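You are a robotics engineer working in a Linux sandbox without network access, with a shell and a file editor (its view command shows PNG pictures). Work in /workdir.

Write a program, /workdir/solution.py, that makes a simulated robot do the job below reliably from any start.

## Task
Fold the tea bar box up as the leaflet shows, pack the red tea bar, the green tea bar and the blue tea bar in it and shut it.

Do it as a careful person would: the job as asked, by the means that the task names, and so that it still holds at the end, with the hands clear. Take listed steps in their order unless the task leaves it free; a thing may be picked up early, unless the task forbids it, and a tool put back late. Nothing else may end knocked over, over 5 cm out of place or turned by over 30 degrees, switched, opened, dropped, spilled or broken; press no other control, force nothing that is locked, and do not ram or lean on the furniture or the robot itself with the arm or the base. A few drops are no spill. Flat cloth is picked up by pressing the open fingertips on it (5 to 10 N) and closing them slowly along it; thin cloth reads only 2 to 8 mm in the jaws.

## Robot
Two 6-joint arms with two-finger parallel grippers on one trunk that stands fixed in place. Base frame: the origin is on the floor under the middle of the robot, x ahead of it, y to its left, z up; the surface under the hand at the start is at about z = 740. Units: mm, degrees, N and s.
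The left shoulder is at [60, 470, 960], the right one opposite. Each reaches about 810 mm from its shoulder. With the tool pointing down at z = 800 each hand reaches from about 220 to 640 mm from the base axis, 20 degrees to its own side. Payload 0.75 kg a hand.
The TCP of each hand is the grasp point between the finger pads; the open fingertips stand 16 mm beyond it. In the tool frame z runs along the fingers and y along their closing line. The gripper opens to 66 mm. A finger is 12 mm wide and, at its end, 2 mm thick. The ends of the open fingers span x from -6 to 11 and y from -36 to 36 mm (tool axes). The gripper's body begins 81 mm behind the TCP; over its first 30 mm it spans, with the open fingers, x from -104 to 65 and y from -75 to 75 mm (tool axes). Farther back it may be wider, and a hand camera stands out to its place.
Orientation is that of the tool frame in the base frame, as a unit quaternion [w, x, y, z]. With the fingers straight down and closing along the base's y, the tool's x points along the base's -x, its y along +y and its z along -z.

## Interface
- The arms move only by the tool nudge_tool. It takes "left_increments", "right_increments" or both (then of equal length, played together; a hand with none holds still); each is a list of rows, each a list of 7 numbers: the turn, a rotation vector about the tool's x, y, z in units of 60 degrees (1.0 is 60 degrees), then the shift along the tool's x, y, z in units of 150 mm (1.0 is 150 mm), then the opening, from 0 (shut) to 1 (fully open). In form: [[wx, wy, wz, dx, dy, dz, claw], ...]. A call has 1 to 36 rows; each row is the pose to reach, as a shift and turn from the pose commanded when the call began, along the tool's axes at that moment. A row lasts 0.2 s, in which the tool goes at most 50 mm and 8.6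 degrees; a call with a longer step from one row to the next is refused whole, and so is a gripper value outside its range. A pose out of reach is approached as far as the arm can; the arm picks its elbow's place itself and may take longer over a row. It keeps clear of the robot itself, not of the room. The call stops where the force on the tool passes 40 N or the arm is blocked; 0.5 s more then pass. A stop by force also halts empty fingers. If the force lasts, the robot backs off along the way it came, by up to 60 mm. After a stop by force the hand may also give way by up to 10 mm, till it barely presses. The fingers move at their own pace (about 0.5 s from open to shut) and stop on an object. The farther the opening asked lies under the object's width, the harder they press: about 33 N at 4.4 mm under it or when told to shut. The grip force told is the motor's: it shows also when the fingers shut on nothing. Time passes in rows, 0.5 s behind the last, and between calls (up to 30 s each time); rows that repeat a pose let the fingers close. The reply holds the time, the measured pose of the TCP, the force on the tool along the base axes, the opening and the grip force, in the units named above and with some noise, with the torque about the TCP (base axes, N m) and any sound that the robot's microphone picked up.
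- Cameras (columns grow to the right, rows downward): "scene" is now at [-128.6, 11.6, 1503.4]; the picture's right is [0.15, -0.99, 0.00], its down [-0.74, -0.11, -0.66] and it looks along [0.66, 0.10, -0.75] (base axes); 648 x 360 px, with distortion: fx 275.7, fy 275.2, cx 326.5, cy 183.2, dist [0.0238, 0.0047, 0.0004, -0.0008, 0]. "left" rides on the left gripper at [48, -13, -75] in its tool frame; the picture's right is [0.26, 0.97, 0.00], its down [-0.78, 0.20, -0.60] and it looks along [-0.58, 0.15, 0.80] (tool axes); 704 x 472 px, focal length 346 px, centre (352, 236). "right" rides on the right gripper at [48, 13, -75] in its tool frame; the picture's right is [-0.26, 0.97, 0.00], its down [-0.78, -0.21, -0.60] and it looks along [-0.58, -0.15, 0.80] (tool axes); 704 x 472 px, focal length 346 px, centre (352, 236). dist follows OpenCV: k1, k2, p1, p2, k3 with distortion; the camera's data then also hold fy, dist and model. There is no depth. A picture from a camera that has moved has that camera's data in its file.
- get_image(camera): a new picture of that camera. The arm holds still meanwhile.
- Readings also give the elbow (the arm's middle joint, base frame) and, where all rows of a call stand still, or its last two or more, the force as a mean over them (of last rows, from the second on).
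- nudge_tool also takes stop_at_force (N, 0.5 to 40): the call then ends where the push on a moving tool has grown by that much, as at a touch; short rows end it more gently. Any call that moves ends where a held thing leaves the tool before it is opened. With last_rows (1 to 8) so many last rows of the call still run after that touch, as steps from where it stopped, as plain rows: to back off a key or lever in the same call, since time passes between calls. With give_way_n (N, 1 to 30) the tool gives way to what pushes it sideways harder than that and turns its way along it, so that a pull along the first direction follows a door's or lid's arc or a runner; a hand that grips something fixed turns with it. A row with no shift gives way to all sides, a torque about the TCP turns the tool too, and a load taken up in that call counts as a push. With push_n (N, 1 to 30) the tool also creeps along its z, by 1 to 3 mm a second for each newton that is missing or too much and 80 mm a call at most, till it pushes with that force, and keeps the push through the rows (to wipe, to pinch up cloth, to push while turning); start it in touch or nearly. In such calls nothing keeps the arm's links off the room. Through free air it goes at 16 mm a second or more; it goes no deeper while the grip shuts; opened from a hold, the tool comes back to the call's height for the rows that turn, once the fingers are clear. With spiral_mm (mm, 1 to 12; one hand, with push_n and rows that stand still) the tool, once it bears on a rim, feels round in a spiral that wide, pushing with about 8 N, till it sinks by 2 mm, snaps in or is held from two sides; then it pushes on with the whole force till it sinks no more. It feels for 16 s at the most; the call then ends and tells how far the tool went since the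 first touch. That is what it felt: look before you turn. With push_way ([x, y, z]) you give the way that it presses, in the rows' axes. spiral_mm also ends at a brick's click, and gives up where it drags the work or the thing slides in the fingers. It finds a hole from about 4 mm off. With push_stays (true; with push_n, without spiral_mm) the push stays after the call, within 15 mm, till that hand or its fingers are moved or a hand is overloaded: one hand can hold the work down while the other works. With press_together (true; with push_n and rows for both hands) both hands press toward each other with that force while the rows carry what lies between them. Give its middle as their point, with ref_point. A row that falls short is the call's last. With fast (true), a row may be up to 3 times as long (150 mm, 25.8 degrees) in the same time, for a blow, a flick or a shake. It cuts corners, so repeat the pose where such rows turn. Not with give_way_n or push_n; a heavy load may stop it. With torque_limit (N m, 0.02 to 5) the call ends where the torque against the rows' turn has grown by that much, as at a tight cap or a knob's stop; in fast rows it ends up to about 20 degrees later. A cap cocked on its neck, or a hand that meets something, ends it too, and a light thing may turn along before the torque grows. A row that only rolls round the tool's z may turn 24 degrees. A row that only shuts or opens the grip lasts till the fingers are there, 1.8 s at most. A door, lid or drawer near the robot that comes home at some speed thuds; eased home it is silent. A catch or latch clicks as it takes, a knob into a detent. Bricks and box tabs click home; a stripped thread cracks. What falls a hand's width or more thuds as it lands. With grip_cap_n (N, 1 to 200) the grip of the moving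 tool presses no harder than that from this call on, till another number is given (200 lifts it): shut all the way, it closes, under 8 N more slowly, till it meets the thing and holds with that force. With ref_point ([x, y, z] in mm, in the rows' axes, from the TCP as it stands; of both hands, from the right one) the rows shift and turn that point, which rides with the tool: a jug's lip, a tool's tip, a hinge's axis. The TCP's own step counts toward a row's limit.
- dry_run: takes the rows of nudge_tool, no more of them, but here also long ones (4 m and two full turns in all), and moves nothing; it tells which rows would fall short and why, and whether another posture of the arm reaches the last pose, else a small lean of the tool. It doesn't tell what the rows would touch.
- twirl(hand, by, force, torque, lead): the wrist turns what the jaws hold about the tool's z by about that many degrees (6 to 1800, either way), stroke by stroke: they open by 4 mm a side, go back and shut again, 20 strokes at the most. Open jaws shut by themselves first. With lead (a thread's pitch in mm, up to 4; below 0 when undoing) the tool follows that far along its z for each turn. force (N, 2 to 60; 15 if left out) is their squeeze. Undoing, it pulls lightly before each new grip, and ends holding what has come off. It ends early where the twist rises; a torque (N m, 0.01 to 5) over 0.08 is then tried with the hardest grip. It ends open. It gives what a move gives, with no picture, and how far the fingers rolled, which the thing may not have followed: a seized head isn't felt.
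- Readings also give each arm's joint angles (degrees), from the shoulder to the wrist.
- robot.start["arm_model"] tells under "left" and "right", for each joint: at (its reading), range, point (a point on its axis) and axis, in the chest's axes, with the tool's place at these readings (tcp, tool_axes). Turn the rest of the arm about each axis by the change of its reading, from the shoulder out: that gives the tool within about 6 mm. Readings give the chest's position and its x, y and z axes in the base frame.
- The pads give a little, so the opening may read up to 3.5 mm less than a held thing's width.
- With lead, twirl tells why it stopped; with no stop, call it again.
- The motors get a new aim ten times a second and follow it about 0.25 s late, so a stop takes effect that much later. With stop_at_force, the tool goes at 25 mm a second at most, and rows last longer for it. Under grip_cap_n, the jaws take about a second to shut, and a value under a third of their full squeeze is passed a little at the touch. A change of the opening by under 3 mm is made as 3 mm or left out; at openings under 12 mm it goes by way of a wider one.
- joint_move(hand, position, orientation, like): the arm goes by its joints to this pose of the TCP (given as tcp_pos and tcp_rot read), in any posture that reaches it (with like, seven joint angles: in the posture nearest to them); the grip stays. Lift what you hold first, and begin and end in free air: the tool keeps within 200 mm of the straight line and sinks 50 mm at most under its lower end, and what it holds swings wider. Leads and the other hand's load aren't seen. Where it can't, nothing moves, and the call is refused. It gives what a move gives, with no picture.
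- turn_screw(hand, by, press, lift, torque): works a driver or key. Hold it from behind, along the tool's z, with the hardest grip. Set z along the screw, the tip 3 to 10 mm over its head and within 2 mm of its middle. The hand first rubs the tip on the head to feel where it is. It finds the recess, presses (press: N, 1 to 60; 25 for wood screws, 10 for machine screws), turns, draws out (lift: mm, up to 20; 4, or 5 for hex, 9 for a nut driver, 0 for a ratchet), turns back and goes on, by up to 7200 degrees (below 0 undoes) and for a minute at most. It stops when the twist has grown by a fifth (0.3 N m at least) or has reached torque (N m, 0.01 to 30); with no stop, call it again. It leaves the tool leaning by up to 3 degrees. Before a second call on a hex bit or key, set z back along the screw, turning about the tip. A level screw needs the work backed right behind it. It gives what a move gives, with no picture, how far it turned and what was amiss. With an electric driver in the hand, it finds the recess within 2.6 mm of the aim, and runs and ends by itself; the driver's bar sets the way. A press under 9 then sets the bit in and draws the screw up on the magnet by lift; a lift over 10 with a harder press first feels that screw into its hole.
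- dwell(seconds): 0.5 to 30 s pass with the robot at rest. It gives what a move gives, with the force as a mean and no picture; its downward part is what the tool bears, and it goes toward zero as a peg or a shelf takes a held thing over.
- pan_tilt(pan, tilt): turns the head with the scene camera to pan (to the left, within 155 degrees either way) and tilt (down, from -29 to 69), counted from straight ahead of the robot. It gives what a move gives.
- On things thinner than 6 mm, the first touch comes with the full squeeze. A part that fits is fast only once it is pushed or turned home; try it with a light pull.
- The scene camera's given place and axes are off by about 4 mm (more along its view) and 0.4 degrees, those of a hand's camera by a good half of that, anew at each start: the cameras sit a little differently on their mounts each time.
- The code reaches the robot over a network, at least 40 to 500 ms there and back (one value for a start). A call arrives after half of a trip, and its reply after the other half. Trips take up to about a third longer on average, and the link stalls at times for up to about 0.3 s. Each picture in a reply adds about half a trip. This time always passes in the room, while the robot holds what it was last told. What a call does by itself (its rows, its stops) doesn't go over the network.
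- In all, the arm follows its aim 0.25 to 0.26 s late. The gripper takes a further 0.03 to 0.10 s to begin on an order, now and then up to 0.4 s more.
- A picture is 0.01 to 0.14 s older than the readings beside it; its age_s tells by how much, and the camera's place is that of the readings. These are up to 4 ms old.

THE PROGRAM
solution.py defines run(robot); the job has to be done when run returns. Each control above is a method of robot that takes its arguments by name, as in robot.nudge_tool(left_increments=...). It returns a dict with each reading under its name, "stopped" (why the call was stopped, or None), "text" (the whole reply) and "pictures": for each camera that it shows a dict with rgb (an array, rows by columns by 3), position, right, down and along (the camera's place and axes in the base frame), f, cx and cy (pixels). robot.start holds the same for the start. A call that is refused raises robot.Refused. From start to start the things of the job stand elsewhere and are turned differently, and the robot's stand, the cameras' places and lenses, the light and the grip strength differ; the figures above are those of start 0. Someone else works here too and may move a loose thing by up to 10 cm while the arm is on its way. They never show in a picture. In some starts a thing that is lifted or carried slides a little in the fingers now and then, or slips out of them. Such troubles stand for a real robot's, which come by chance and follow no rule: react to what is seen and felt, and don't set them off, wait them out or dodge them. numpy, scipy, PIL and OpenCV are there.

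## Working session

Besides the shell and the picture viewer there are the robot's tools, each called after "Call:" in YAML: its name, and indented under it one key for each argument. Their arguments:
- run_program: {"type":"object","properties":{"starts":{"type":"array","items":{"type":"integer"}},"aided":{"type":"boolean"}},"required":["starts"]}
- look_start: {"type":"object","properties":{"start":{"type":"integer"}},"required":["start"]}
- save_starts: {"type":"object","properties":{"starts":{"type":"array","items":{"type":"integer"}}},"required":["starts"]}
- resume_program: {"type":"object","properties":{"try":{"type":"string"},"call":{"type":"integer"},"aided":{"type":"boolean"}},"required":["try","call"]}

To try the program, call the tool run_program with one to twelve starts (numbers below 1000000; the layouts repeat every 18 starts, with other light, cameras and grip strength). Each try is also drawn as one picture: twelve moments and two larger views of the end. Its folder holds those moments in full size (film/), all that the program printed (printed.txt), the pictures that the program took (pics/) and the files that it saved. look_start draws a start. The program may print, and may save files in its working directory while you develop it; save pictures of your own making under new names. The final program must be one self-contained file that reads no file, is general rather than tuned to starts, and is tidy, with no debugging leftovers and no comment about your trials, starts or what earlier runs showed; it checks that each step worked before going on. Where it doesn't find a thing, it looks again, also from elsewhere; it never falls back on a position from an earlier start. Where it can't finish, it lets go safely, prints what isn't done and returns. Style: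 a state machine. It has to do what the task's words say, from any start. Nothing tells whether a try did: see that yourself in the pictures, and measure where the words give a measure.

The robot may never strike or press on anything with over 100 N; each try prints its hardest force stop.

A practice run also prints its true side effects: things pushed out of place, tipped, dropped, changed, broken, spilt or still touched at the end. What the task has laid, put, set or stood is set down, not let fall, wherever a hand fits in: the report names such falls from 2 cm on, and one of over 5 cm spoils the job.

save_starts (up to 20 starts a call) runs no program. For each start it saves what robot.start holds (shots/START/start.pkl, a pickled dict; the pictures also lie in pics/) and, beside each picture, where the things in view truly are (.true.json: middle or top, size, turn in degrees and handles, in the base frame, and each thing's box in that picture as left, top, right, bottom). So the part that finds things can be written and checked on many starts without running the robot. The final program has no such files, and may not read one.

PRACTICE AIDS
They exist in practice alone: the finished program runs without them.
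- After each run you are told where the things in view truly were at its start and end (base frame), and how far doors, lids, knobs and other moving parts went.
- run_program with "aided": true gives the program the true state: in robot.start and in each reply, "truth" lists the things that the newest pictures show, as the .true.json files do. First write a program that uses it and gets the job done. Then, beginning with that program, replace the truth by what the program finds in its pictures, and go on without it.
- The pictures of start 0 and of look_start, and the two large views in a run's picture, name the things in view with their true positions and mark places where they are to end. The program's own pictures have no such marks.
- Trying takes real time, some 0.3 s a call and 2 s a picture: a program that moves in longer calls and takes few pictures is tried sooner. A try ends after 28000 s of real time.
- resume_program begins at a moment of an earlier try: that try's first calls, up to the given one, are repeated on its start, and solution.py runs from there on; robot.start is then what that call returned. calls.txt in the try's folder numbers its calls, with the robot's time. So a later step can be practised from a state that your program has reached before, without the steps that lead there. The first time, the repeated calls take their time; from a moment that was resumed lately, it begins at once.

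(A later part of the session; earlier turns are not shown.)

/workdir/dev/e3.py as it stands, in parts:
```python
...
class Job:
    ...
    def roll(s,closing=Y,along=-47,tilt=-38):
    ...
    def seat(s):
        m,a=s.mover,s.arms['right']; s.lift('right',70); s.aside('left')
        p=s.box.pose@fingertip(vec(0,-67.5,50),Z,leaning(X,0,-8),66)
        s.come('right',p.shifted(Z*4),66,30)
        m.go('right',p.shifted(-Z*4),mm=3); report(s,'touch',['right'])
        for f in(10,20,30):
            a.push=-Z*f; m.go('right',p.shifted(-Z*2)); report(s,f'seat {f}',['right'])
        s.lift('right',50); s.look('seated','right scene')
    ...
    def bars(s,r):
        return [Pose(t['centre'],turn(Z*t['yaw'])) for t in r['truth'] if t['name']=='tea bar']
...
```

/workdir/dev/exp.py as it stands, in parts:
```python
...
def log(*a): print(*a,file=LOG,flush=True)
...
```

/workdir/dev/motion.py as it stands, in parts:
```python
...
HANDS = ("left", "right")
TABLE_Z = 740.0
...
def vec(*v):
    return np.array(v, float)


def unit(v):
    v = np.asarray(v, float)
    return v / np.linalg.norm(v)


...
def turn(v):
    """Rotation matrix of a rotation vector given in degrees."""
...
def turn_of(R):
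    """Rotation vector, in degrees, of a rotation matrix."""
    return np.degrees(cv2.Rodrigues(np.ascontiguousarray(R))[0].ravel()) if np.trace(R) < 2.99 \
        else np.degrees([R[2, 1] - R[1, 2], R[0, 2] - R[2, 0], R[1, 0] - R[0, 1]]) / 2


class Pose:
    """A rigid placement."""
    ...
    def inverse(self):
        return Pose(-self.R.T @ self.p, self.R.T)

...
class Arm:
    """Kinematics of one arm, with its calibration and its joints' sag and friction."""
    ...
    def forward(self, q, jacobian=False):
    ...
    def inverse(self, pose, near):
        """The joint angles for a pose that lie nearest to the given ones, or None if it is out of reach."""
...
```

View /tmp/m.png

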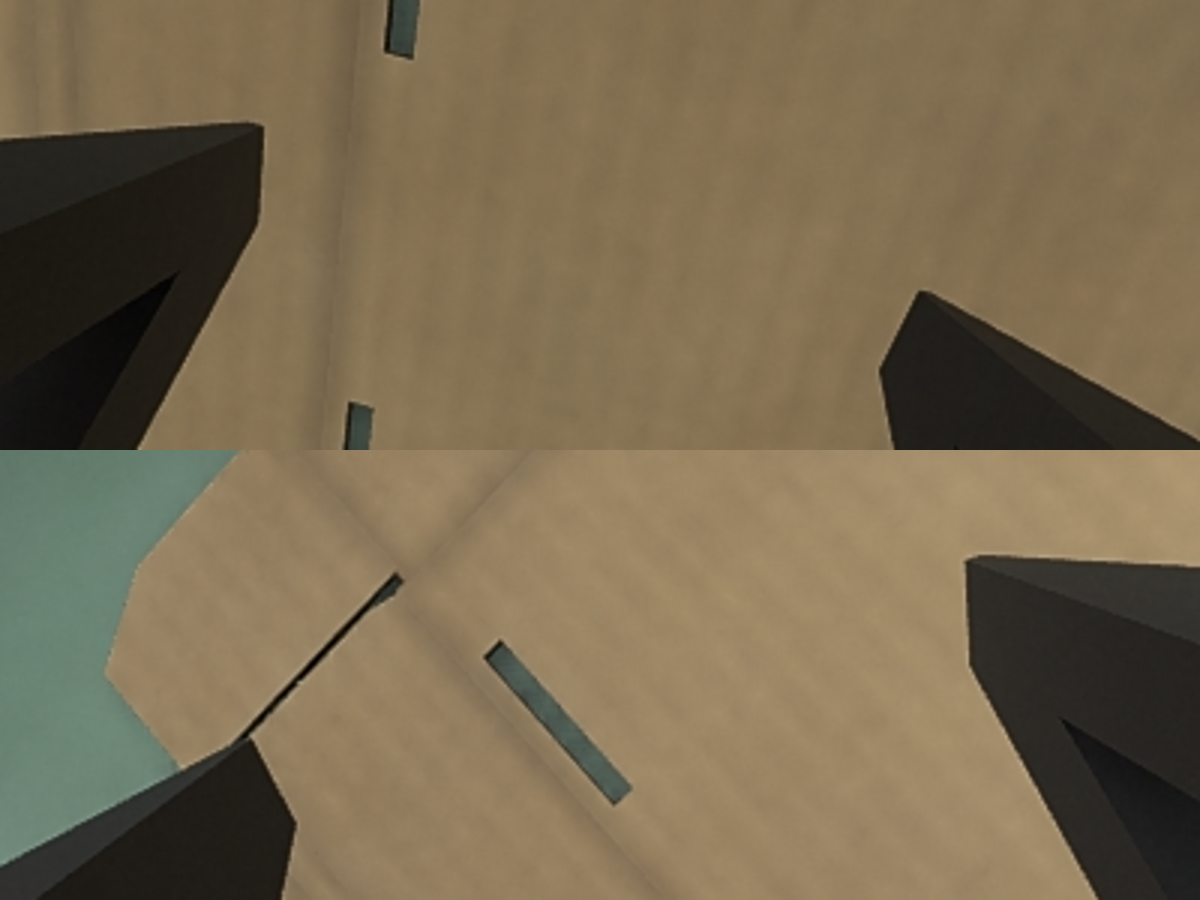

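```bash
cd /workdir; mkdir -p src; cp dev/motion.py src/a_motion.py; cat > src/b_things.py <<'E'


# ------------------------------------------------------------------ things

Panel = namedtuple("Panel", "parent hinge outward outline")
Contour = namedtuple("Contour", "owner points along outward")
CARD = 3.0
BAR = vec(85, 38, 18)


def mirrored(half):
    return half + [(-x, y) for x, y in half[::-1]]


def blank_panels():
    """The panels of the flat blank. x runs along the front wall, y from the front wall to the lid."""
    panels = {
        "base": Panel(None, None, None, mirrored([(86.5, -71.6), (86.5, 71.6)])),
        "front wall": Panel("base", (0, -71.6), -Y, mirrored([(87.5, -116.6), (87.5, -71.6)])),
        "wall top": Panel("front wall", (0, -116.6), -Y, mirrored([(83.5, -123.4), (83.5, -116.6)])),
        "inner wall": Panel("wall top", (0, -123.4), -Y, mirrored(
            [(30, -165.5), (32, -168.5), (62, -168.5), (64, -165.5), (80.5, -165.5), (83.5, -123.4)])),
        "back wall": Panel("base", (0, 71.6), Y, mirrored([(86.5, 71.6), (86.5, 116.6)])),
        "lid": Panel("back wall", (0, 116.6), Y, mirrored([(82, 116.6), (82, 249.2)])),
        "flap": Panel("lid", (0, 249.2), Y, mirrored([(77.5, 249.2), (65, 286)])),
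    }
    for end, s in (("near", -1), ("far", 1)):
        for name, parent, hinge, outward, outline in (
                (" side", "base", (86.5, 0), s * X, [(86.5, -68.2), (131.5, -68.2), (131.5, 68.2), (86.5, 68.2)]),
                (" front ear", end + " side", (109, -68.2), -Y,
                 [(89, -126), (120, -126), (130, -107), (130, -68.2), (89, -68.2)]),
                (" back ear", end + " side", (109, 68.2), Y,
                 [(89.6, 68.2), (130, 68.2), (130, 100), (120, 120.7), (89.6, 120.7)]),
                (" wing", "lid", (82, 183), s * X, [(82, 123.3), (89, 125), (96, 129.5), (103, 137), (111, 148),
                                                    (119, 163), (119, 229), (82, 243)])):
            outline = [(s * x, y) for x, y in outline][::s]
            panels[end + name] = Panel(parent, (s * hinge[0], hinge[1]), outward, outline)
    return panels


PANELS = blank_panels()


def spaced(a, b, gap=6.0):
    """Points along a line, clear of its ends."""
    length = np.linalg.norm(b - a)
    return np.linspace(a, b, int(length / gap) + 2)[1:-1]


class Slabs:
    """A thing made of flat slabs, each a counterclockwise outline with a thickness and a frame."""

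    def __init__(self, outlines, thickness):
        self.outlines = [np.c_[outline, np.zeros(len(outline))] for outline in outlines]
        self.thickness = thickness
        rim = [(k, point, unit(b - a)) for k, outline in enumerate(self.outlines)
               for a, b in zip(outline, np.roll(outline, -1, 0)) for point in spaced(a, b)]
        self.owner, self.points, self.along = map(np.array, zip(*rim))

    def contour(self, frames, eye):
        """The points of the slabs' edges that bound each slab as seen from the eye."""
        eyes = np.array([frame.inverse() @ eye for frame in frames])[self.owner]
        outward = np.cross(self.along, Z)
        facing = ((eyes - self.points) * outward).sum(1) > 0
        parts = []
        for seen, z, way in ((eyes[:, 2] > self.thickness, self.thickness, Z), (eyes[:, 2] < 0, 0, -Z)):
            edge = seen != facing
            parts.append((self.owner[edge], self.points[edge] + z * Z, self.along[edge], outward[edge] + way))
        return Contour(*map(np.concatenate, zip(*parts)))

    def polygons(self, frames):
        """Polygons that together cover the slabs from any side."""
        for frame, outline in zip(frames, self.outlines):
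            low, high = frame @ outline, frame @ (outline + self.thickness * Z)
            yield low
            yield high
            yield from np.stack([low, high, np.roll(high, 1, 0), np.roll(low, 1, 0)], 1)


class Box:
    """Where the box lies and how far each crease is folded."""

    shape = Slabs([panel.outline for panel in PANELS.values()], CARD)
    colour = "card"

    def __init__(self, place, angles=None):
        self.place = np.array(place, float)
        self.angles = dict(angles or dict.fromkeys(list(PANELS)[1:], 0.0))

    @property
    def pose(self):
        return Pose([*self.place[:2], TABLE_Z], turn(Z * self.place[2]))

    def panel_poses(self, angles=None):
        """For each panel, what takes points of the flat blank to where the panel has them."""
        poses = {"base": self.pose}
        for name, angle in {**self.angles, **(angles or {})}.items():
            panel = PANELS[name]
            poses[name] = poses[panel.parent]
            if angle:
                R, hinge = turn(vec(panel.outward[1], -panel.outward[0], 0) * angle), vec(*panel.hinge, CARD / 2)
                poses[name] = poses[name] @ Pose(hinge - R @ hinge, R)
        return poses

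    def frames(self):
        return list(self.panel_poses().values())

    def crease(self, name, along=0.0):
        """The frame of a crease: x out along the unfolded panel, y along the crease, z to the inner face."""
        panel = PANELS[name]
        R = np.array([panel.outward, np.cross(Z, panel.outward), Z]).T
        return self.panel_poses()[panel.parent] @ Pose(vec(*panel.hinge, 0) + R[:, 1] * along, R)


class Bar:
    """A tea bar that lies flat; x runs along it."""

    shape = Slabs([mirrored([(BAR[0] / 2, -BAR[1] / 2), (BAR[0] / 2, BAR[1] / 2)])], BAR[2])

    def __init__(self, colour, place, floor=TABLE_Z):
        self.colour, self.place, self.floor = colour, np.array(place, float), floor

    @property
    def pose(self):
        return Pose([*self.place[:2], self.floor], turn(Z * self.place[2]))

    def frames(self):
        return [self.pose]


class Fingers:
    """The ends of a hand's fully open fingers, as its own camera sees them."""

    colour = "dark"

    def __init__(self, view):
        self.view = view
        self.shape = self

    def frames(self):
        return [self.view.tool]

    @staticmethod
    def contour(frames, eye):
        edge = []
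        for s in (1, -1):
            for a, b, outward in FINGER_EDGES:
                a, b, outward = np.array([a, b, outward]) * [1, s, 1]
                edge += [(0, point, unit(b - a), outward) for point in spaced(a, b, 2.0)]
        return Contour(*map(np.array, zip(*edge)))

    @staticmethod
    def polygons(frames):
        return []


FINGER_EDGES = (((8.5, 35, 16), (17.2, 44.5, -4), (1, 1, 0)),
                ((-3.5, 33, 16), (8.5, 33, 16), (0, -1, 1)),
                ((-3.5, 33, 16), (-12.2, 34.4, -4), (-1, -1, 0)))
E
cat > src/c_vision.py <<'E'


# ------------------------------------------------------------------ seeing

Unknown = namedtuple("Unknown", "holder key expected spread")
Trace = namedtuple("Trace", "view thing owner points planes weight")

PLAN_STEP = 4.0
PLAN_X, PLAN_Y = np.arange(100, 840, PLAN_STEP), np.arange(-480, 800, PLAN_STEP)
PLAN = np.stack(np.meshgrid(PLAN_X, PLAN_Y, [TABLE_Z], indexing="ij"), -1)[:, :, 0]
WORK_TOP = (abs(PLAN[..., 0] - 450) < 200) & (abs(PLAN[..., 1] - 100) < 450)


def sample(image, pixels):
    """An image's values between its pixels; 0 outside it."""
    u, v = np.moveaxis(pixels.astype(np.float32), -1, 0)
    return cv2.remap(image.astype(np.float32), u, v, cv2.INTER_LINEAR).reshape(u.shape + image.shape[2:])


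def painted(size, polygons):
    """A mask of the given polygons."""
    mask = np.zeros(size, np.uint8)
    for polygon in polygons:
        cv2.fillPoly(mask, [np.round(np.clip(polygon, -3000, 3000) * 8).astype(np.int32)], 1, shift=3)
    return mask


class Camera:
    """What is known of a camera: how far it sits off its given place, and the table's tint in it."""

    def __init__(self, arm=None):
        self.arm = arm
        self.mount = np.zeros(6)
        self.tint = None

    def unknowns(self):
        """Its mount's turn and shift and, on an arm, the errors of the joint readings."""
        found = [Unknown(self.mount, k, 0, s) for k, s in enumerate([0.35] * 3 + [3.0] * 3)]
        if self.arm:
            found += [Unknown(self.arm.offset, k, 0, s) for k, s in enumerate([1.0, 0.6, 0.6, 2.5, 2.0, 3.0])]
        return found


class View:
    """One picture, with its pixels sorted by colour."""

    def __init__(self, camera, picture):
        self.camera, arm = camera, camera.arm
        self.focal = vec(picture["f"], picture.get("fy", picture["f"]))
        self.centre = vec(picture["cx"], picture["cy"]) - 0.5
        self.distortion = picture.get("dist")
        self.seat = Pose(picture["position"], turn(turn_of(np.array([picture[k] for k in ("right", "down", "along")]).T)))
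        if arm:
            self.q = arm.q.copy()
            self.seat = arm.forward(self.q).inverse() @ self.seat
        self.sort(cv2.GaussianBlur(picture["rgb"].astype(np.float32), (0, 0), 0.9 if arm else 0.6) + 4)

    def sort(self, rgb):
        """Sorts the pixels by their tint against the pale green of the table."""
        light, tint = rgb.mean(2), np.log(rgb[..., :2] / rgb[..., 1:])
        if self.camera.tint is None:
            top = sample(np.dstack([tint, light]), self.pixels(PLAN))[WORK_TOP]
            top = top[(top[:, 0] < 0.01) & (top[:, 2] > 0.6 * np.percentile(top[:, 2], 95))]
            self.camera.tint = np.median(top[:, :2], 0)
        red, yellow = np.moveaxis(tint - self.camera.tint, 2, 0)
        greyness, bright = 0.435 * red - 0.9 * yellow, np.percentile(light, 85)
        self.light = light
        self.masks = {
            "table": (abs(red - 0.02) < 0.13) & (abs(yellow) < 0.14) & (greyness < 0.12) & (light > 0.3 * bright),
            "card": (abs(red - 0.38) < 0.22) & (abs(greyness + 0.07) < 0.17) & (light > 0.22 * bright),
            "red": (red > 0.8) & (yellow < 0.25) & (light > 0.2 * bright),
            "green": (red < -0.28) & (yellow > 0.0) & (light > 0.12 * bright),
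            "blue": (yellow < -0.5) & (red < 0.15) & (light > 0.15 * bright),
            "dark": light < 0.5 * bright,
        }
        self.greenness = rgb[..., 1] * np.exp(self.camera.tint[0] + 0.31) - rgb[..., 0]

    @property
    def tool(self):
        return self.camera.arm.forward(self.q + self.camera.arm.offset)

    @property
    def pose(self):
        mount = Pose(self.camera.mount[3:], turn(self.camera.mount[:3]))
        return self.tool @ mount @ self.seat if self.camera.arm else self.seat @ mount

    def pixels(self, points):
        local = self.pose.inverse() @ points
        p = np.clip(local[..., :2] / np.maximum(local[..., 2:], 1.0), -4, 4)
        if self.distortion is not None:
            k1, k2, p1, p2, k3 = self.distortion
            r, xy = (p * p).sum(-1, keepdims=True), p.prod(-1, keepdims=True)
            p = p * (1 + r * (k1 + r * (k2 + r * k3))) + 2 * xy * [p1, p2] + (r + 2 * p * p) * [p2, p1]
        return p * self.focal + self.centre

    def plan(self, image, height=0.0):
        """An image as seen from straight above, for things at that height over the table."""
        return sample(image, self.pixels(PLAN + height * Z))

    def shadow(self, thing):
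        """The polygons of the table that a thing hides."""
        eye = self.pose.p
        for polygon in thing.shape.polygons(thing.frames()):
            yield (eye + (polygon - eye) * (eye[2] - TABLE_Z) / np.maximum(eye[2] - polygon[:, 2:], 10))[:, :2]

    def cover(self, thing):
        """The pixels that a thing should cover."""
        polygons = list(thing.shape.polygons(thing.frames()))
        if not polygons:
            return np.zeros(self.light.shape, np.uint8)
        ends = np.cumsum([len(polygon) for polygon in polygons])[:-1]
        return painted(self.light.shape, np.split(self.pixels(np.concatenate(polygons)), ends))

    def contrast(self, colour):
        """The pixels inside a thing of that colour, those around it, and an image that rises from one to the other."""
        if colour == "card":
            return self.masks["card"], self.masks["table"], self.greenness
        around = self.masks["card"] | self.masks["table"]
        if colour == "dark":
            return self.masks["dark"], around & ~self.masks["dark"], self.light
        return self.masks[colour], around, 60.0 * ~self.masks[colour]

    def trace(self, thing, reach):
        """Pairs the points of a thing's outline with the edges seen up to `reach` mm from them."""
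        eye, frames = self.pose, thing.frames()
        owner, local, along, outward = thing.shape.contour(frames, eye.p)
        points = placed(frames, owner, local)
        along, outward = (placed(frames, owner, local + way) - points for way in (along, outward))
        across = np.cross(along, points - eye.p)
        across *= np.sign((across * outward).sum(1, keepdims=True)) / np.linalg.norm(across, axis=1, keepdims=True)
        grain = np.linalg.norm(points - eye.p, axis=1, keepdims=True) / self.focal[0]
        step = np.minimum(grain / 2, 0.75)
        margin, count = 8, int(reach / np.median(step))
        offsets = np.arange(-count - margin, count + margin + 1) * step
        pixels = self.pixels(points[:, None] + across[:, None] * offsets[..., None])
        inside, around, image = self.contrast(thing.colour)
        rise = np.gradient(gaussian_filter1d(sample(image, pixels), 1.5), axis=1)[:, margin:-margin]
        rise *= (sample(inside, pixels)[:, :-2 * margin] > 0.5) & (sample(around, pixels)[:, 2 * margin:] > 0.5)
        offsets = offsets[:, margin:-margin]
        best = np.argmax(rise * (1 - 0.5 * abs(offsets) / reach), 1)[:, None]
        seen = points + across * np.take_along_axis(offsets, best, 1)
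        free = sample(self.cover(thing), self.pixels(points + across * np.maximum(5, 1.6 * grain))[None])[0] < 0.5
        good = free & (np.take_along_axis(rise, best, 1)[:, 0] > 1.0) & (abs(best[:, 0] - count) < count)
        planes = np.cross(along, seen - eye.p) @ eye.R
        planes /= np.linalg.norm(planes, axis=1, keepdims=True)
        return Trace(self, thing, owner[good], local[good], planes[good], 1 / (0.5 + 0.4 * grain[good, 0]))


def placed(frames, owner, points):
    """Points given in their owners' frames, in the base frame."""
    R, p = np.array([frame.R for frame in frames]), np.array([frame.p for frame in frames])
    return np.einsum("nij,nj->ni", R[owner], points) + p[owner]


def misses(traces):
    """How far each traced point lies from its edge, in units of the error to be expected."""
    eyes = {view: view.pose.inverse() for view in {trace.view for trace in traces}}
    frames = {thing: thing.frames() for thing in {trace.thing for trace in traces}}
    return np.concatenate([((eyes[t.view] @ placed(frames[t.thing], t.owner, t.points)) * t.planes).sum(1) * t.weight
                           for t in traces])


def adjust(sightings, unknowns, reaches):
    """Changes the unknowns till the outlines of the things fit the views; returns how many points fit."""
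    expected, spread = np.array([(u.expected, u.spread) for u in unknowns]).T
    for reach in reaches:
        traces = [view.trace(thing, reach) for view, thing in sightings]
        now, off = np.array([u.holder[u.key] for u in unknowns]), misses(traces)
        slopes = []
        for u, value in zip(unknowns, now):
            u.holder[u.key] = value + 0.02
            slopes.append((misses(traces) - off) / 0.02)
            u.holder[u.key] = value
        slopes, change = np.array(slopes), np.zeros(len(now))
        for scale in np.geomspace(reach, max(reach / 8, 0.8), 8):
            weighted = slopes * 0.25 / (1 + ((off + change @ slopes) / scale) ** 2) * min(1, 6 / reach) ** 2
            change = np.linalg.solve(weighted @ slopes.T + np.diag(spread ** -2),
                                     (expected - now) / spread ** 2 - weighted @ off)
        for u, value in zip(unknowns, now + change):
            u.holder[u.key] = value
    return int((abs(misses(traces)) < 1.5).sum())


def place_unknowns(thing, spread=30.0):
    return [Unknown(thing.place, k, thing.place[k], spread) for k in range(3)]


def search_box(view, angles, yaws):
    """The box with those folds that best fits a view anywhere on the table, and the share of it that shows."""
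    evidence = view.plan(view.masks["card"].astype(np.float32) - view.masks["table"])
    half, best = 90, (0, None)
    evidence = cv2.copyMakeBorder(evidence, half, half, half, half, cv2.BORDER_CONSTANT)
    for yaw in yaws:
        box = Box([400, 0, yaw], angles)
        cover = painted((2 * half + 1,) * 2, [((polygon - box.place[:2]) / PLAN_STEP + half)[:, ::-1]
                                              for polygon in view.shadow(box)])
        pattern = 2.0 * cover - cv2.dilate(cover, np.ones((11, 11)))
        _, score, _, (j, i) = cv2.minMaxLoc(cv2.matchTemplate(evidence, pattern.astype(np.float32), cv2.TM_CCORR))
        if score / abs(pattern).sum() > best[0]:
            best = score / abs(pattern).sum(), Box([PLAN_X[i], PLAN_Y[j], yaw], angles)
    return best[::-1]


def search_bar(view, colour, floor=TABLE_Z):
    """The bar of that colour in a view, roughly, or None."""
    patch = (view.plan(view.masks[colour], floor - TABLE_Z + BAR[2] / 2) > 0.4) & (PLAN[..., 1] > -430)
    count, labels, stats, _ = cv2.connectedComponentsWithStats(
        cv2.morphologyEx(patch.astype(np.uint8), cv2.MORPH_CLOSE, np.ones((3, 3))))
    areas = stats[1:, cv2.CC_STAT_AREA] * PLAN_STEP ** 2 / (BAR[0] * BAR[1])
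    for label in 1 + np.argsort(-areas):
        if 0.35 < areas[label - 1] < 2.2:
            middle, size, yaw = cv2.minAreaRect(PLAN[labels == label][:, :2].astype(np.float32))
            if max(size) < 125:
                return Bar(colour, [*middle, yaw + 90 * (size[1] > size[0])], floor)
    return None
E
cat > dev/lib.py <<'E'
import glob,pickle,json,sys,time
for _f in ('a_motion','b_things','c_vision'): exec(open(f'/workdir/src/{_f}.py').read())
np.set_printoptions(precision=2,suppress=True,linewidth=200)
SHOTS=sorted(int(d.split('/')[-1]) for d in glob.glob('/workdir/shots/*'))
def shot(n): return pickle.load(open(f'/workdir/shots/{n}/start.pkl','rb')), json.load(open(f'/workdir/shots/{n}/pics/000_scene.true.json'))['things']
COL=dict(table=(0,160,160),card=(200,140,60),red=(255,0,0),green=(0,255,0),blue=(0,0,255))
def classes(v):
    o=np.repeat(v.light[...,None],3,2).clip(0,255).astype('u1')//2
    for k,c in COL.items(): o[v.masks[k]]=c
    return o
def overlay(v,rgb,things,reach=4,scale=1):
    o=cv2.resize(rgb,None,fx=scale,fy=scale,interpolation=cv2.INTER_CUBIC)
    for t in things:
        fr=t.frames(); c=t.shape.contour(fr,v.pose.p)
        for p in v.pixels(placed(fr,c.owner,c.points)): cv2.circle(o,tuple(np.round(((p+.5)*scale-.5).clip(-9999,9999)).astype(int)),0,(255,0,255),-1)
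        tr=v.trace(t,reach); m=misses([tr])
        for p,e in zip(v.pixels(placed(fr,tr.owner,tr.points)),m): cv2.circle(o,tuple(np.round((p+.5)*scale-.5).astype(int)),1,(255,255,0) if abs(e)<1.5 else (255,0,0),-1)
    return o
def grid(ims,cols,f='/tmp/m.png',scale=1):
    H=max(i.shape[0] for i in ims);W=max(i.shape[1] for i in ims); o=np.zeros((H*-(-len(ims)//cols),W*cols,3),'u1')
    for j,i in enumerate(ims): o[j//cols*H:j//cols*H+i.shape[0],j%cols*W:j%cols*W+i.shape[1]]=i
    if scale!=1: o=cv2.resize(o,None,fx=scale,fy=scale,interpolation=cv2.INTER_AREA)
    cv2.imwrite(f,o[...,::-1])
E
cat > /tmp/t3.py <<'E'
exec(open('/workdir/dev/lib.py').read())
ims=[]
for n in SHOTS:
    s,T=shot(n); t0=time.time(); v=View(Camera(),s['pictures']['scene'])
    b,sc=search_box(v,None,range(-60,61,4)); p0=b.place.copy(); t1=time.time()
    k=adjust([(v,b)],place_unknowns(b),(12,6,4))
    tb=[t for t in T if t['name']=='tea bar box'][0]; tp=vec(*tb['centre'][:2],tb['yaw'])
    out=[]; bars=[]
    for c in('red','green','blue'):
        bar=search_bar(v,c)
        if bar is None: out.append(None); continue
        kk=adjust([(v,bar)],place_unknowns(bar),(10,5,4)); bars.append(bar)
        t=min([t for t in T if t['name']=='tea bar'],key=lambda t:np.hypot(*(bar.place[:2]-t['centre'][:2])))
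        e=bar.place-[*t['centre'][:2],t['yaw']]; e[2]=(e[2]+90)%180-90; e[:2]-=(b.place-tp)[:2]; out.append((e.round().astype(int).tolist(),kk))
    print(n,v.camera.tint,f'{sc:.2f}',p0-tp,b.place-tp,k,out,f'{t1-t0:.1f} {time.time()-t1:.1f}')
    if n in(0,2,7,8,13,15): ims.append(overlay(v,classes(v),[b]+bars))
grid(ims,3)
E
python3 /tmp/t3.py
```

```text
0 [-0.18  0.13] 0.92 [-4. -2.  1.] [-4.39 -1.19  0.69] 216 [([0, 5, 4], 24), ([3, 3, -9], 18), ([-10, -4, 0], 12)] 0.1 0.1
1 [-0.1   0.18] 0.91 [-8. -9.  2.] [-9.32 -9.83  0.84] 208 [([4, 1, 2], 25), None, None] 0.1 0.0
2 [-0.16  0.17] 0.92 [ 3. -3. -1.] [ 2.54 -2.93 -0.57] 189 [([-1, 1, -2], 37), ([4, 3, 0], 17), None] 0.1 0.0
3 [-0.15  0.18] 0.90 [-3. -5. -2.] [ 0.79 -6.09 -0.55] 201 [([1, 3, -1], 29), ([3, 1, -1], 20), None] 0.1 0.0
4 [-0.19  0.13] 0.93 [0. 1. 2.] [-1.01  0.78  0.69] 205 [([-1, 0, 1], 32), ([3, 2, -1], 21), ([6, -2, 1], 19)] 0.1 0.1
5 [-0.18  0.09] 0.86 [-15.  -7.  -2.] [-14.84  -6.06  -0.68] 182 [([2, 9, 1], 26), ([1, 6, 1], 20), ([0, 5, -2], 18)] 0.1 0.0
6 [-0.14  0.17] 0.89 [-1. -4. -3.] [-1.87 -4.02 -1.29] 198 [([0, 3, 1], 35), None, None] 0.1 0.0
7 [-0.16  0.13] 0.65 [-1.  8. -1.] [ 0.14  7.48 -0.21] 123 [([2, 1, 1], 36), ([6, 4, 2], 17), ([8, 1, 1], 18)] 0.1 0.0
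8 [-0.22  0.1 ] 0.94 [4. 1. 0.] [ 2.24  0.45 -0.2 ] 215 [([1, 1, -1], 33), ([0, -2, 0], 19), ([5, 0, -1], 19)] 0.1 0.0
9 [-0.19  0.15] 0.93 [ 7. -8.  2.] [ 6.42 -6.71  0.62] 210 [([-1, 0, -2], 38), ([4, -1, 0], 18), ([4, 1, 14], 5)] 0.1 0.0
10 [-0.19  0.11] 0.95 [-2.  2. -1.] [-2.39  1.27 -0.61] 208 [([0, -1, 0], 37), ([-15, 14, -8], 14), ([5, -1, -2], 15)] 0.1 0.0
11 [-0.16  0.13] 0.91 [ 4. -5. -2.] [ 4.98 -6.32 -0.9 ] 201 [([0, 0, -1], 35), ([1, -5, 3], 21), ([7, -8, 2], 15)] 0.1 0.1
12 [-0.12  0.19] 0.89 [-11.   8.  -2.] [-11.83   7.03  -1.38] 175 [([14, 3, 2], 13), ([0, 4, 10], 15), ([1, 0, -1], 11)] 0.1 0.0
13 [-0.16  0.19] 0.52 [-7.  5. -2.] [-6.22  4.57 -1.43] 111 [([4, 0, 0], 31), ([4, 0, 0], 19), None] 0.1 0.0
14 [-0.19  0.12] 0.81 [ 2. -4.  1.] [ 2.25 -2.64  0.1 ] 158 [([2, 0, 3], 33), ([3, -2, 0], 24), ([9, 2, 0], 14)] 0.1 0.0
15 [-0.23  0.13] 0.70 [-8. -8. -2.] [-6.8  -6.71 -0.75] 130 [([3, 2, 1], 33), ([1, 4, 3], 20), ([2, -1, 10], 17)] 0.1 0.0
16 [-0.14  0.2 ] 0.89 [-6.  0.  0.] [-5.28  0.41  0.03] 190 [([3, 1, 1], 27), ([1, 0, 6], 20), ([6, 0, 1], 17)] 0.1 0.1
17 [-0.15  0.14] 0.76 [-3. -4. -2.] [-5.12 -5.22 -0.69] 145 [([-1, 2, -1], 29), ([1, 0, 1], 20), None] 0.1 0.0
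25 [-0.15  0.18] 0.65 [ 3.  0. -1.] [ 4.24 -0.4  -0.5 ] 123 [([1, 0, 1], 39), ([5, 1, -1], 18), ([8, -2, -3], 16)] 0.1 0.0
31 [-0.16  0.09] 0.53 [-3.  9. -2.] [-3.76  9.83 -0.75] 115 [([3, 0, 0], 32), ([2, -1, 0], 19), ([2, -6, 1], 17)] 0.1 0.1
38 [-0.2   0.11] 0.90 [-9. -7. -1.] [-7.54 -8.59  0.04] 199 [([5, 2, 2], 30), ([4, -18, 87], 8), ([4, -5, 2], 16)] 0.1 0.1
46 [-0.17  0.15] 0.94 [ 6. -2. -1.] [ 5.52 -2.07 -0.33] 210 [([3, -2, 3], 31), ([24, -15, 23], 9), ([10, -1, 1], 13)] 0.1 0.0
57 [-0.13  0.18] 0.92 [ 9. -1.  2.] [5.53 0.67 0.79] 212 [([2, 2, 1], 31), ([3, 3, -2], 22), ([6, 0, 1], 18)] 0.1 0.0
64 [-0.15  0.16] 0.92 [ -2. -10.  -1.] [-1.04 -9.42 -0.37] 194 [([4, 3, 0], 34), ([8, 3, 1], 19), None] 0.1 0.0
77 [-0.15  0.11] 0.91 [ 5.  9. -2.] [ 4.19 10.38 -1.13] 188 [([-3, 0, -2], 29), ([0, -1, -1], 24), ([5, -4, 0], 20)] 0.1 0.1
89 [-0.17  0.1 ] 0.76 [-3. -4. -2.] [-5.61 -4.12 -0.32] 146 [([2, 0, 2], 29), ([6, 0, 1], 19), ([-12, 4, 12], 0)] 0.1 0.1
102 [-0.15  0.14] 0.90 [ 9. -4. -2.] [ 8.62 -3.51 -0.93] 177 [([13, 1, -1], 21), ([4, -4, 2], 18), ([8, -3, 2], 12)] 0.1 0.1
113 [-0.16  0.15] 0.90 [ 5. -3. -2.] [ 6.2  -1.63 -0.94] 186 [([3, -2, 1], 40), ([8, -2, -4], 22), ([-1, -5, 0], 0)] 0.1 0.1
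124 [-0.16  0.14] 0.91 [6. 0. 0.] [ 5.03  0.27 -0.07] 184 [([1, -3, 0], 32), ([1, -5, 5], 26), ([9, -6, -2], 17)] 0.1 0.1
135 [-0.22  0.03] 0.93 [3. 4. 2.] [1.33 2.73 0.48] 212 [([-2, -1, -1], 37), ([1, -1, -3], 24), None] 0.1 0.0
```

View /tmp/m.png

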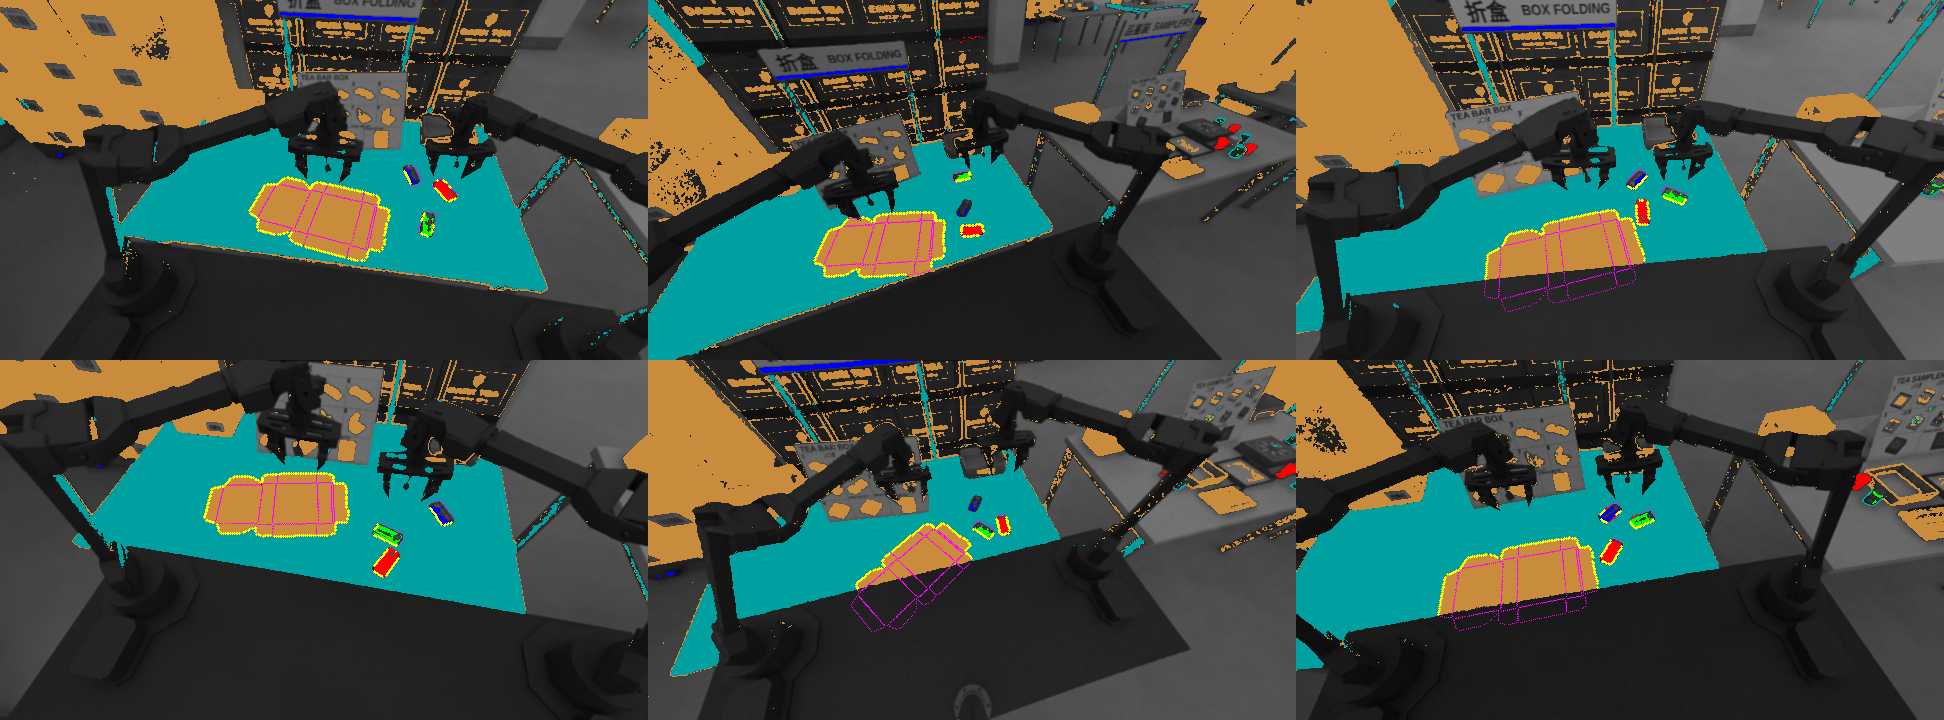

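```bash
cd /workdir; cat > /tmp/t4.py <<'E'
exec(open('/workdir/dev/lib.py').read())
ims=[];S={0:[],1:[],2:[]}
for n in SHOTS:
    s,T=shot(n); pic=s['pictures']['scene']; v=View(Camera(),pic)
    b,sc=search_box(v,None,range(-60,61,4)); adjust([(v,b)],place_unknowns(b),(12,6,4))
    tb=[t for t in T if t['name']=='tea bar box'][0]; d=b.place-vec(*tb['centre'][:2],tb['yaw'])
    rgb=cv2.GaussianBlur(pic['rgb'].astype('f4'),(0,0),.6)+4; tint=np.log(rgb[...,:2]/rgb[...,1:])-v.camera.tint
    row=[]
    for k,t in enumerate([t for t in T if t['name']=='tea bar']):
        bar=Bar('red',vec(*t['centre'][:2],t['yaw'])+d); m=cv2.erode(v.cover(bar),np.ones((3,3)))>0
        S[k].append(np.r_[np.percentile(tint[m],[15,50,85],axis=0).T.ravel(),np.median(v.light[m])/np.percentile(v.light,85)])
        u,w=v.pixels(bar.pose.p).astype(int); row.append(cv2.resize(pic['rgb'][w-16:w+16,u-20:u+20],None,fx=4,fy=4,interpolation=cv2.INTER_NEAREST))
    ims.append(np.hstack(row))
for k in S: print(k,np.percentile(S[k],[10,50,90],axis=0))
grid(ims[:18],3)
E
python3 /tmp/t4.py
```

```text
0 [[ 0.6   1.02  1.16 -0.15 -0.09 -0.03  0.65]
 [ 0.88  1.15  1.33 -0.12 -0.07 -0.01  0.7 ]
 [ 0.93  1.26  1.45 -0.1  -0.04  0.01  0.77]]
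1 [[-0.45 -0.35 -0.22  0.09  0.17  0.23  0.47]
 [-0.41 -0.3  -0.18  0.17  0.23  0.27  0.57]
 [-0.32 -0.23 -0.09  0.19  0.24  0.28  0.63]]
2 [[-0.13 -0.03  0.06 -0.6  -0.5  -0.33  0.49]
 [-0.09  0.01  0.08 -0.57 -0.45 -0.3   0.56]
 [-0.03  0.03  0.12 -0.52 -0.41 -0.22  0.62]]
```

View /tmp/m.png

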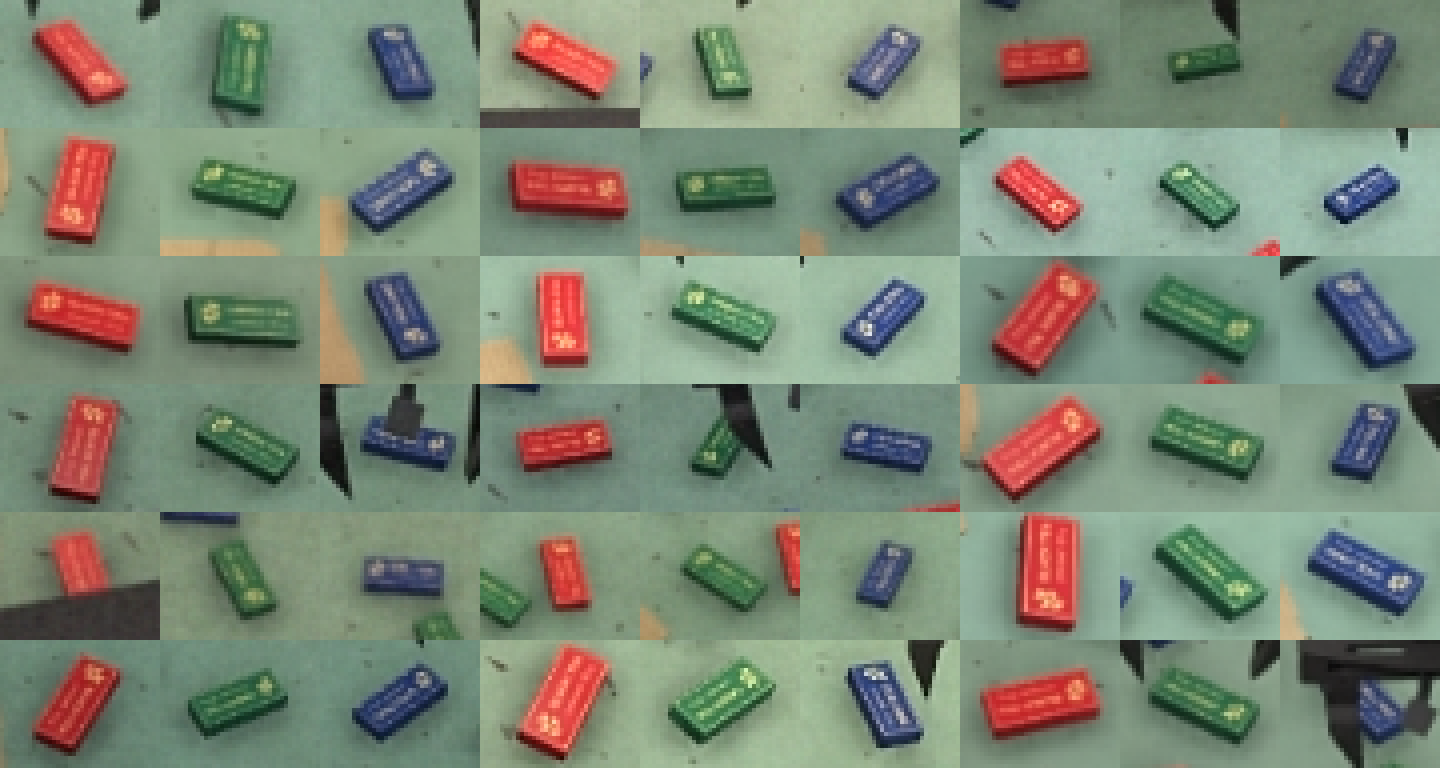

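```bash
cd /workdir; python3 - <<'E'
p='src/c_vision.py'; s=open(p).read()
a=s.index('            "red": (red > 0.8)'); b=s.index('            "dark": light')
s=s[:a]+s[b:]
s=s.replace('''        self.greenness =''','''        print_size = np.ones((9, 9) if self.camera.arm else (3, 3))
        for colour, mask in (("red", (red > 0.62) & (red > 6 * yellow + 0.3)),
                             ("green", (yellow - red > 0.26) & (red < -0.1)),
                             ("blue", (yellow + red < -0.22) & (yellow < -0.23))):
            mask = (mask & (light > 0.18 * bright)).astype(np.uint8)
            self.masks[colour] = cv2.morphologyEx(mask, cv2.MORPH_CLOSE, print_size) > 0
        self.greenness =''')
s=s.replace('''    count, labels, stats, _ = cv2.connectedComponentsWithStats(
        cv2.morphologyEx(patch.astype(np.uint8), cv2.MORPH_CLOSE, np.ones((3, 3))))''','''    _, labels, stats, _ = cv2.connectedComponentsWithStats(patch.astype(np.uint8))''')
open(p,'w').write(s)
E
python3 /tmp/t3.py | cut -c1-200; cat > /tmp/t5.py <<'E'
exec(open('/workdir/dev/lib.py').read())
V=[]
for n in SHOTS:
    s,T=shot(n)
    for h in HANDS:
        try: v=View(Camera(Arm(s,h)),s['pictures'][h])
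        except Exception as e: print(n,h,e); continue
        v.n,v.rgb=n,s['pictures'][h]['rgb']; V.append(v)
print([tuple(v.camera.tint.round(2).tolist()) for v in V[:16]])
def shape(x):
    global FINGER_EDGES
    x0,x1,yo,ax,ay,cx,cy=x
    FINGER_EDGES=(((x1,yo,16),(x1+ax,yo+ay,-4),(1,1,0)),((x0,33,16),(x1,33,16),(0,-1,1)),((x0,33,16),(x0-cx,33+cy,-4),(-1,-1,0)))
x=vec(-3.5,8.5,35,8.7,9.5,8.7,1.4); shape(x)
for it in range(4):
    TR=[]
    for v in V:
        f=Fingers(v); U=[Unknown(v.camera.mount,k,0,3) for k in(3,4,5)]; k=adjust([(v,f)],U,(8,4,2,1.5)); t=v.trace(f,1.5)
        if k>42: TR.append((v,t))
    c0=Fingers.contour(0,0)
    idx=[np.argmin(np.linalg.norm(t.points[:,None]-c0.points,axis=2),1) for v,t in TR]; cnt=[len(spaced(np.array(a),np.array(b),2.)) for a,b,o in FINGER_EDGES]
    def res(y):
        shape(y[:7]); P=np.concatenate([np.linspace(a,b,n+2)[1:-1]*[1,s,1] for s in(1,-1) for (a,b,o),n in zip(FINGER_EDGES,cnt)])
        R=[]
        for j,((v,t),i) in enumerate(zip(TR,idx)):
            m=y[7+3*j:10+3*j]; R+=[((v.seat.inverse()@(P[i]-m))*t.planes).sum(1)/.15,m/2]
        return np.concatenate(R+[(y[:7]-[-3.5,8.5,35,8.7,9.5,8.7,1.4])/[2,2,.5,2,2,2,1]])
    r=least_squares(res,np.r_[x,np.concatenate([v.camera.mount[3:] for v,t in TR])],loss='soft_l1'); x=r.x[:7]; shape(x); M=r.x[7:].reshape(-1,3)
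    print(len(TR),x,'mount mean',M.mean(0),'sd',M.std(0),'res',np.median(abs(r.fun))*.15, 'L',M[[v.camera.arm.side>0 for v,t in TR]].mean(0))
grid([overlay(v,v.rgb,[Fingers(v)],1.5,2)[160:560,280:1130] for v in V[:8]],2)
E
python3 /tmp/t5.py
```

```text
0 [-0.18  0.13] 0.92 [-4. -2.  1.] [-4.39 -1.19  0.69] 216 [([-2, 6, 0], 38), ([0, 4, -1], 34), ([-1, 4, -4], 28)] 0.1 0.0
1 [-0.1   0.18] 0.91 [-8. -9.  2.] [-9.32 -9.83  0.84] 208 [([2, 2, 1], 38), ([-1, 3, -3], 32), ([2, 0, 0], 33)] 0.1 0.1
2 [-0.16  0.17] 0.92 [ 3. -3. -1.] [ 2.54 -2.93 -0.57] 189 [([-1, 1, -1], 40), ([-1, -1, -1], 40), ([0, -2, -1], 34)] 0.1 0.0
3 [-0.15  0.18] 0.90 [-3. -5. -2.] [ 0.79 -6.09 -0.55] 201 [([0, 3, 0], 39), ([-1, 0, -1], 39), ([-1, 1, 0], 33)] 0.1 0.0
4 [-0.19  0.13] 0.93 [0. 1. 2.] [-1.01  0.78  0.69] 205 [([-1, -1, 0], 40), ([0, 0, 0], 40), ([0, -1, 0], 40)] 0.1 0.0
5 [-0.18  0.09] 0.86 [-15.  -7.  -2.] [-14.84  -6.06  -0.68] 182 [([-1, 9, -1], 39), ([-3, 7, 0], 38), ([-7, 6, 1], 34)] 0.1 0.0
6 [-0.14  0.17] 0.89 [-1. -4. -3.] [-1.87 -4.02 -1.29] 198 [([0, 2, 0], 38), ([-2, 3, 3], 25), ([0, 1, 0], 38)] 0.1 0.0
7 [-0.16  0.13] 0.65 [-1.  8. -1.] [ 0.14  7.48 -0.21] 123 [([3, 1, 0], 40), ([0, 1, -1], 36), ([2, 0, 0], 38)] 0.1 0.0
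8 [-0.22  0.1 ] 0.94 [4. 1. 0.] [ 2.24  0.45 -0.2 ] 215 [([0, 1, 0], 40), ([-1, 1, -1], 40), ([-1, 3, -1], 35)] 0.1 0.0
9 [-0.19  0.15] 0.93 [ 7. -8.  2.] [ 6.42 -6.71  0.62] 210 [([-1, 0, -2], 40), ([0, -1, 0], 36), ([4, -3, -1], 33)] 0.1 0.0
10 [-0.19  0.11] 0.95 [-2.  2. -1.] [-2.39  1.27 -0.61] 208 [([0, -1, 0], 40), ([1, -4, -2], 27), ([-1, -1, -2], 40)] 0.1 0.0
11 [-0.16  0.13] 0.91 [ 4. -5. -2.] [ 4.98 -6.32 -0.9 ] 201 [([0, 0, 0], 38), ([1, -1, 0], 40), ([5, -2, 0], 36)] 0.1 0.1
12 [-0.12  0.19] 0.89 [-11.   8.  -2.] [-11.83   7.03  -1.38] 175 [([12, 2, 2], 21), ([-3, 2, 0], 39), ([-3, 1, -2], 23)] 0.1 0.1
13 [-0.16  0.19] 0.52 [-7.  5. -2.] [-6.22  4.57 -1.43] 111 [([4, 1, 0], 33), ([-1, 1, 1], 40), ([1, -1, -1], 32)] 0.1 0.0
14 [-0.19  0.12] 0.81 [ 2. -4.  1.] [ 2.25 -2.64  0.1 ] 158 [([2, 0, -1], 39), ([2, -1, -1], 40), ([2, -1, 0], 40)] 0.1 0.1
15 [-0.23  0.13] 0.70 [-8. -8. -2.] [-6.8  -6.71 -0.75] 130 [([1, 4, 0], 39), ([-2, 6, 0], 38), ([-2, 3, -1], 37)] 0.1 0.1
16 [-0.14  0.2 ] 0.89 [-6.  0.  0.] [-5.28  0.41  0.03] 190 [([2, 1, 0], 36), ([-1, 2, -1], 40), ([-1, 3, 0], 38)] 0.1 0.1
17 [-0.15  0.14] 0.76 [-3. -4. -2.] [-5.12 -5.22 -0.69] 145 [([-1, 2, 1], 39), ([-2, 2, 0], 38), ([-1, 0, -7], 12)] 0.1 0.1
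25 [-0.15  0.18] 0.65 [ 3.  0. -1.] [ 4.24 -0.4  -0.5 ] 123 [([1, 0, 1], 40), ([0, -1, -1], 38), ([1, -3, 0], 36)] 0.1 0.1
31 [-0.16  0.09] 0.53 [-3.  9. -2.] [-3.76  9.83 -0.75] 115 [([1, 0, 1], 37), ([-1, 0, 0], 40), ([1, 0, 1], 34)] 0.1 0.0
38 [-0.2   0.11] 0.90 [-9. -7. -1.] [-7.54 -8.59  0.04] 199 [([4, 2, 0], 39), ([3, -20, 85], 13), ([4, 0, -1], 35)] 0.1 0.0
46 [-0.17  0.15] 0.94 [ 6. -2. -1.] [ 5.52 -2.07 -0.33] 210 [([3, -1, 0], 40), ([2, -2, 7], 21), ([4, 0, -4], 30)] 0.1 0.0
57 [-0.13  0.18] 0.92 [ 9. -1.  2.] [5.53 0.67 0.79] 212 [([2, 2, 0], 40), ([1, 3, 0], 40), ([0, 3, 0], 39)] 0.1 0.0
64 [-0.15  0.16] 0.92 [ -2. -10.  -1.] [-1.04 -9.42 -0.37] 194 [([3, 3, -1], 40), ([3, 2, -5], 35), ([3, 4, -6], 29)] 0.1 0.0
77 [-0.15  0.11] 0.91 [ 5.  9. -2.] [ 4.19 10.38 -1.13] 188 [([-3, 0, 0], 39), ([-2, -1, 0], 40), ([-2, -1, 0], 39)] 0.1 0.0
89 [-0.17  0.1 ] 0.76 [-3. -4. -2.] [-5.61 -4.12 -0.32] 146 [([1, 1, 1], 37), ([1, 0, -1], 40), ([4, 1, -2], 28)] 0.1 0.0
102 [-0.15  0.14] 0.90 [ 9. -4. -2.] [ 8.62 -3.51 -0.93] 177 [([13, 1, 0], 21), ([1, -1, 0], 40), ([1, -1, 0], 39)] 0.1 0.1
113 [-0.16  0.15] 0.90 [ 5. -3. -2.] [ 6.2  -1.63 -0.94] 186 [([2, -2, 0], 40), ([4, -2, -1], 37), ([6, -2, 2], 36)] 0.1 0.0
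124 [-0.16  0.14] 0.91 [6. 0. 0.] [ 5.03  0.27 -0.07] 184 [([0, -2, 0], 39), ([0, -4, -1], 39), ([3, -3, 0], 36)] 0.1 0.1
135 [-0.22  0.03] 0.93 [3. 4. 2.] [1.33 2.73 0.48] 212 [([-1, -1, -1], 37), ([-2, -1, 1], 40), ([1, -3, -2], 34)] 0.1 0.1
[(-0.18000000715255737, 0.14000000059604645), (-0.10000000149011612, 0.17000000178813934), (-0.11999999731779099, 0.15000000596046448), (-0.1899999976158142, 0.11999999731779099), (-0.12999999523162842, 0.20000000298023224), (-0.1599999964237213, 0.17000000178813934), (-0.15000000596046448, 0.18000000715255737), (-0.12999999523162842, 0.18000000715255737), (-0.20000000298023224, 0.12999999523162842), (-0.1899999976158142, 0.10999999940395355), (-0.18000000715255737, 0.10000000149011612), (-0.1599999964237213, 0.07999999821186066), (-0.15000000596046448, 0.17000000178813934), (-0.18000000715255737, 0.15000000596046448), (-0.15000000596046448, 0.14000000059604645), (-0.17000000178813934, 0.15000000596046448)]Traceback (most recent call last):
  File "/tmp/t5.py", line 18, in <module>
    f=Fingers(v); U=[Unknown(v.camera.mount,k,0,3) for k in(3,4,5)]; k=adjust([(v,f)],U,(8,4,2,1.5)); t=v.trace(f,1.5)
                                                                       ~~~~~~^^^^^^^^^^^^^^^^^^^^^^^
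  File "<string>", line 180, in adjust
ValueError: Integers to negative integer powers are not allowed.
```

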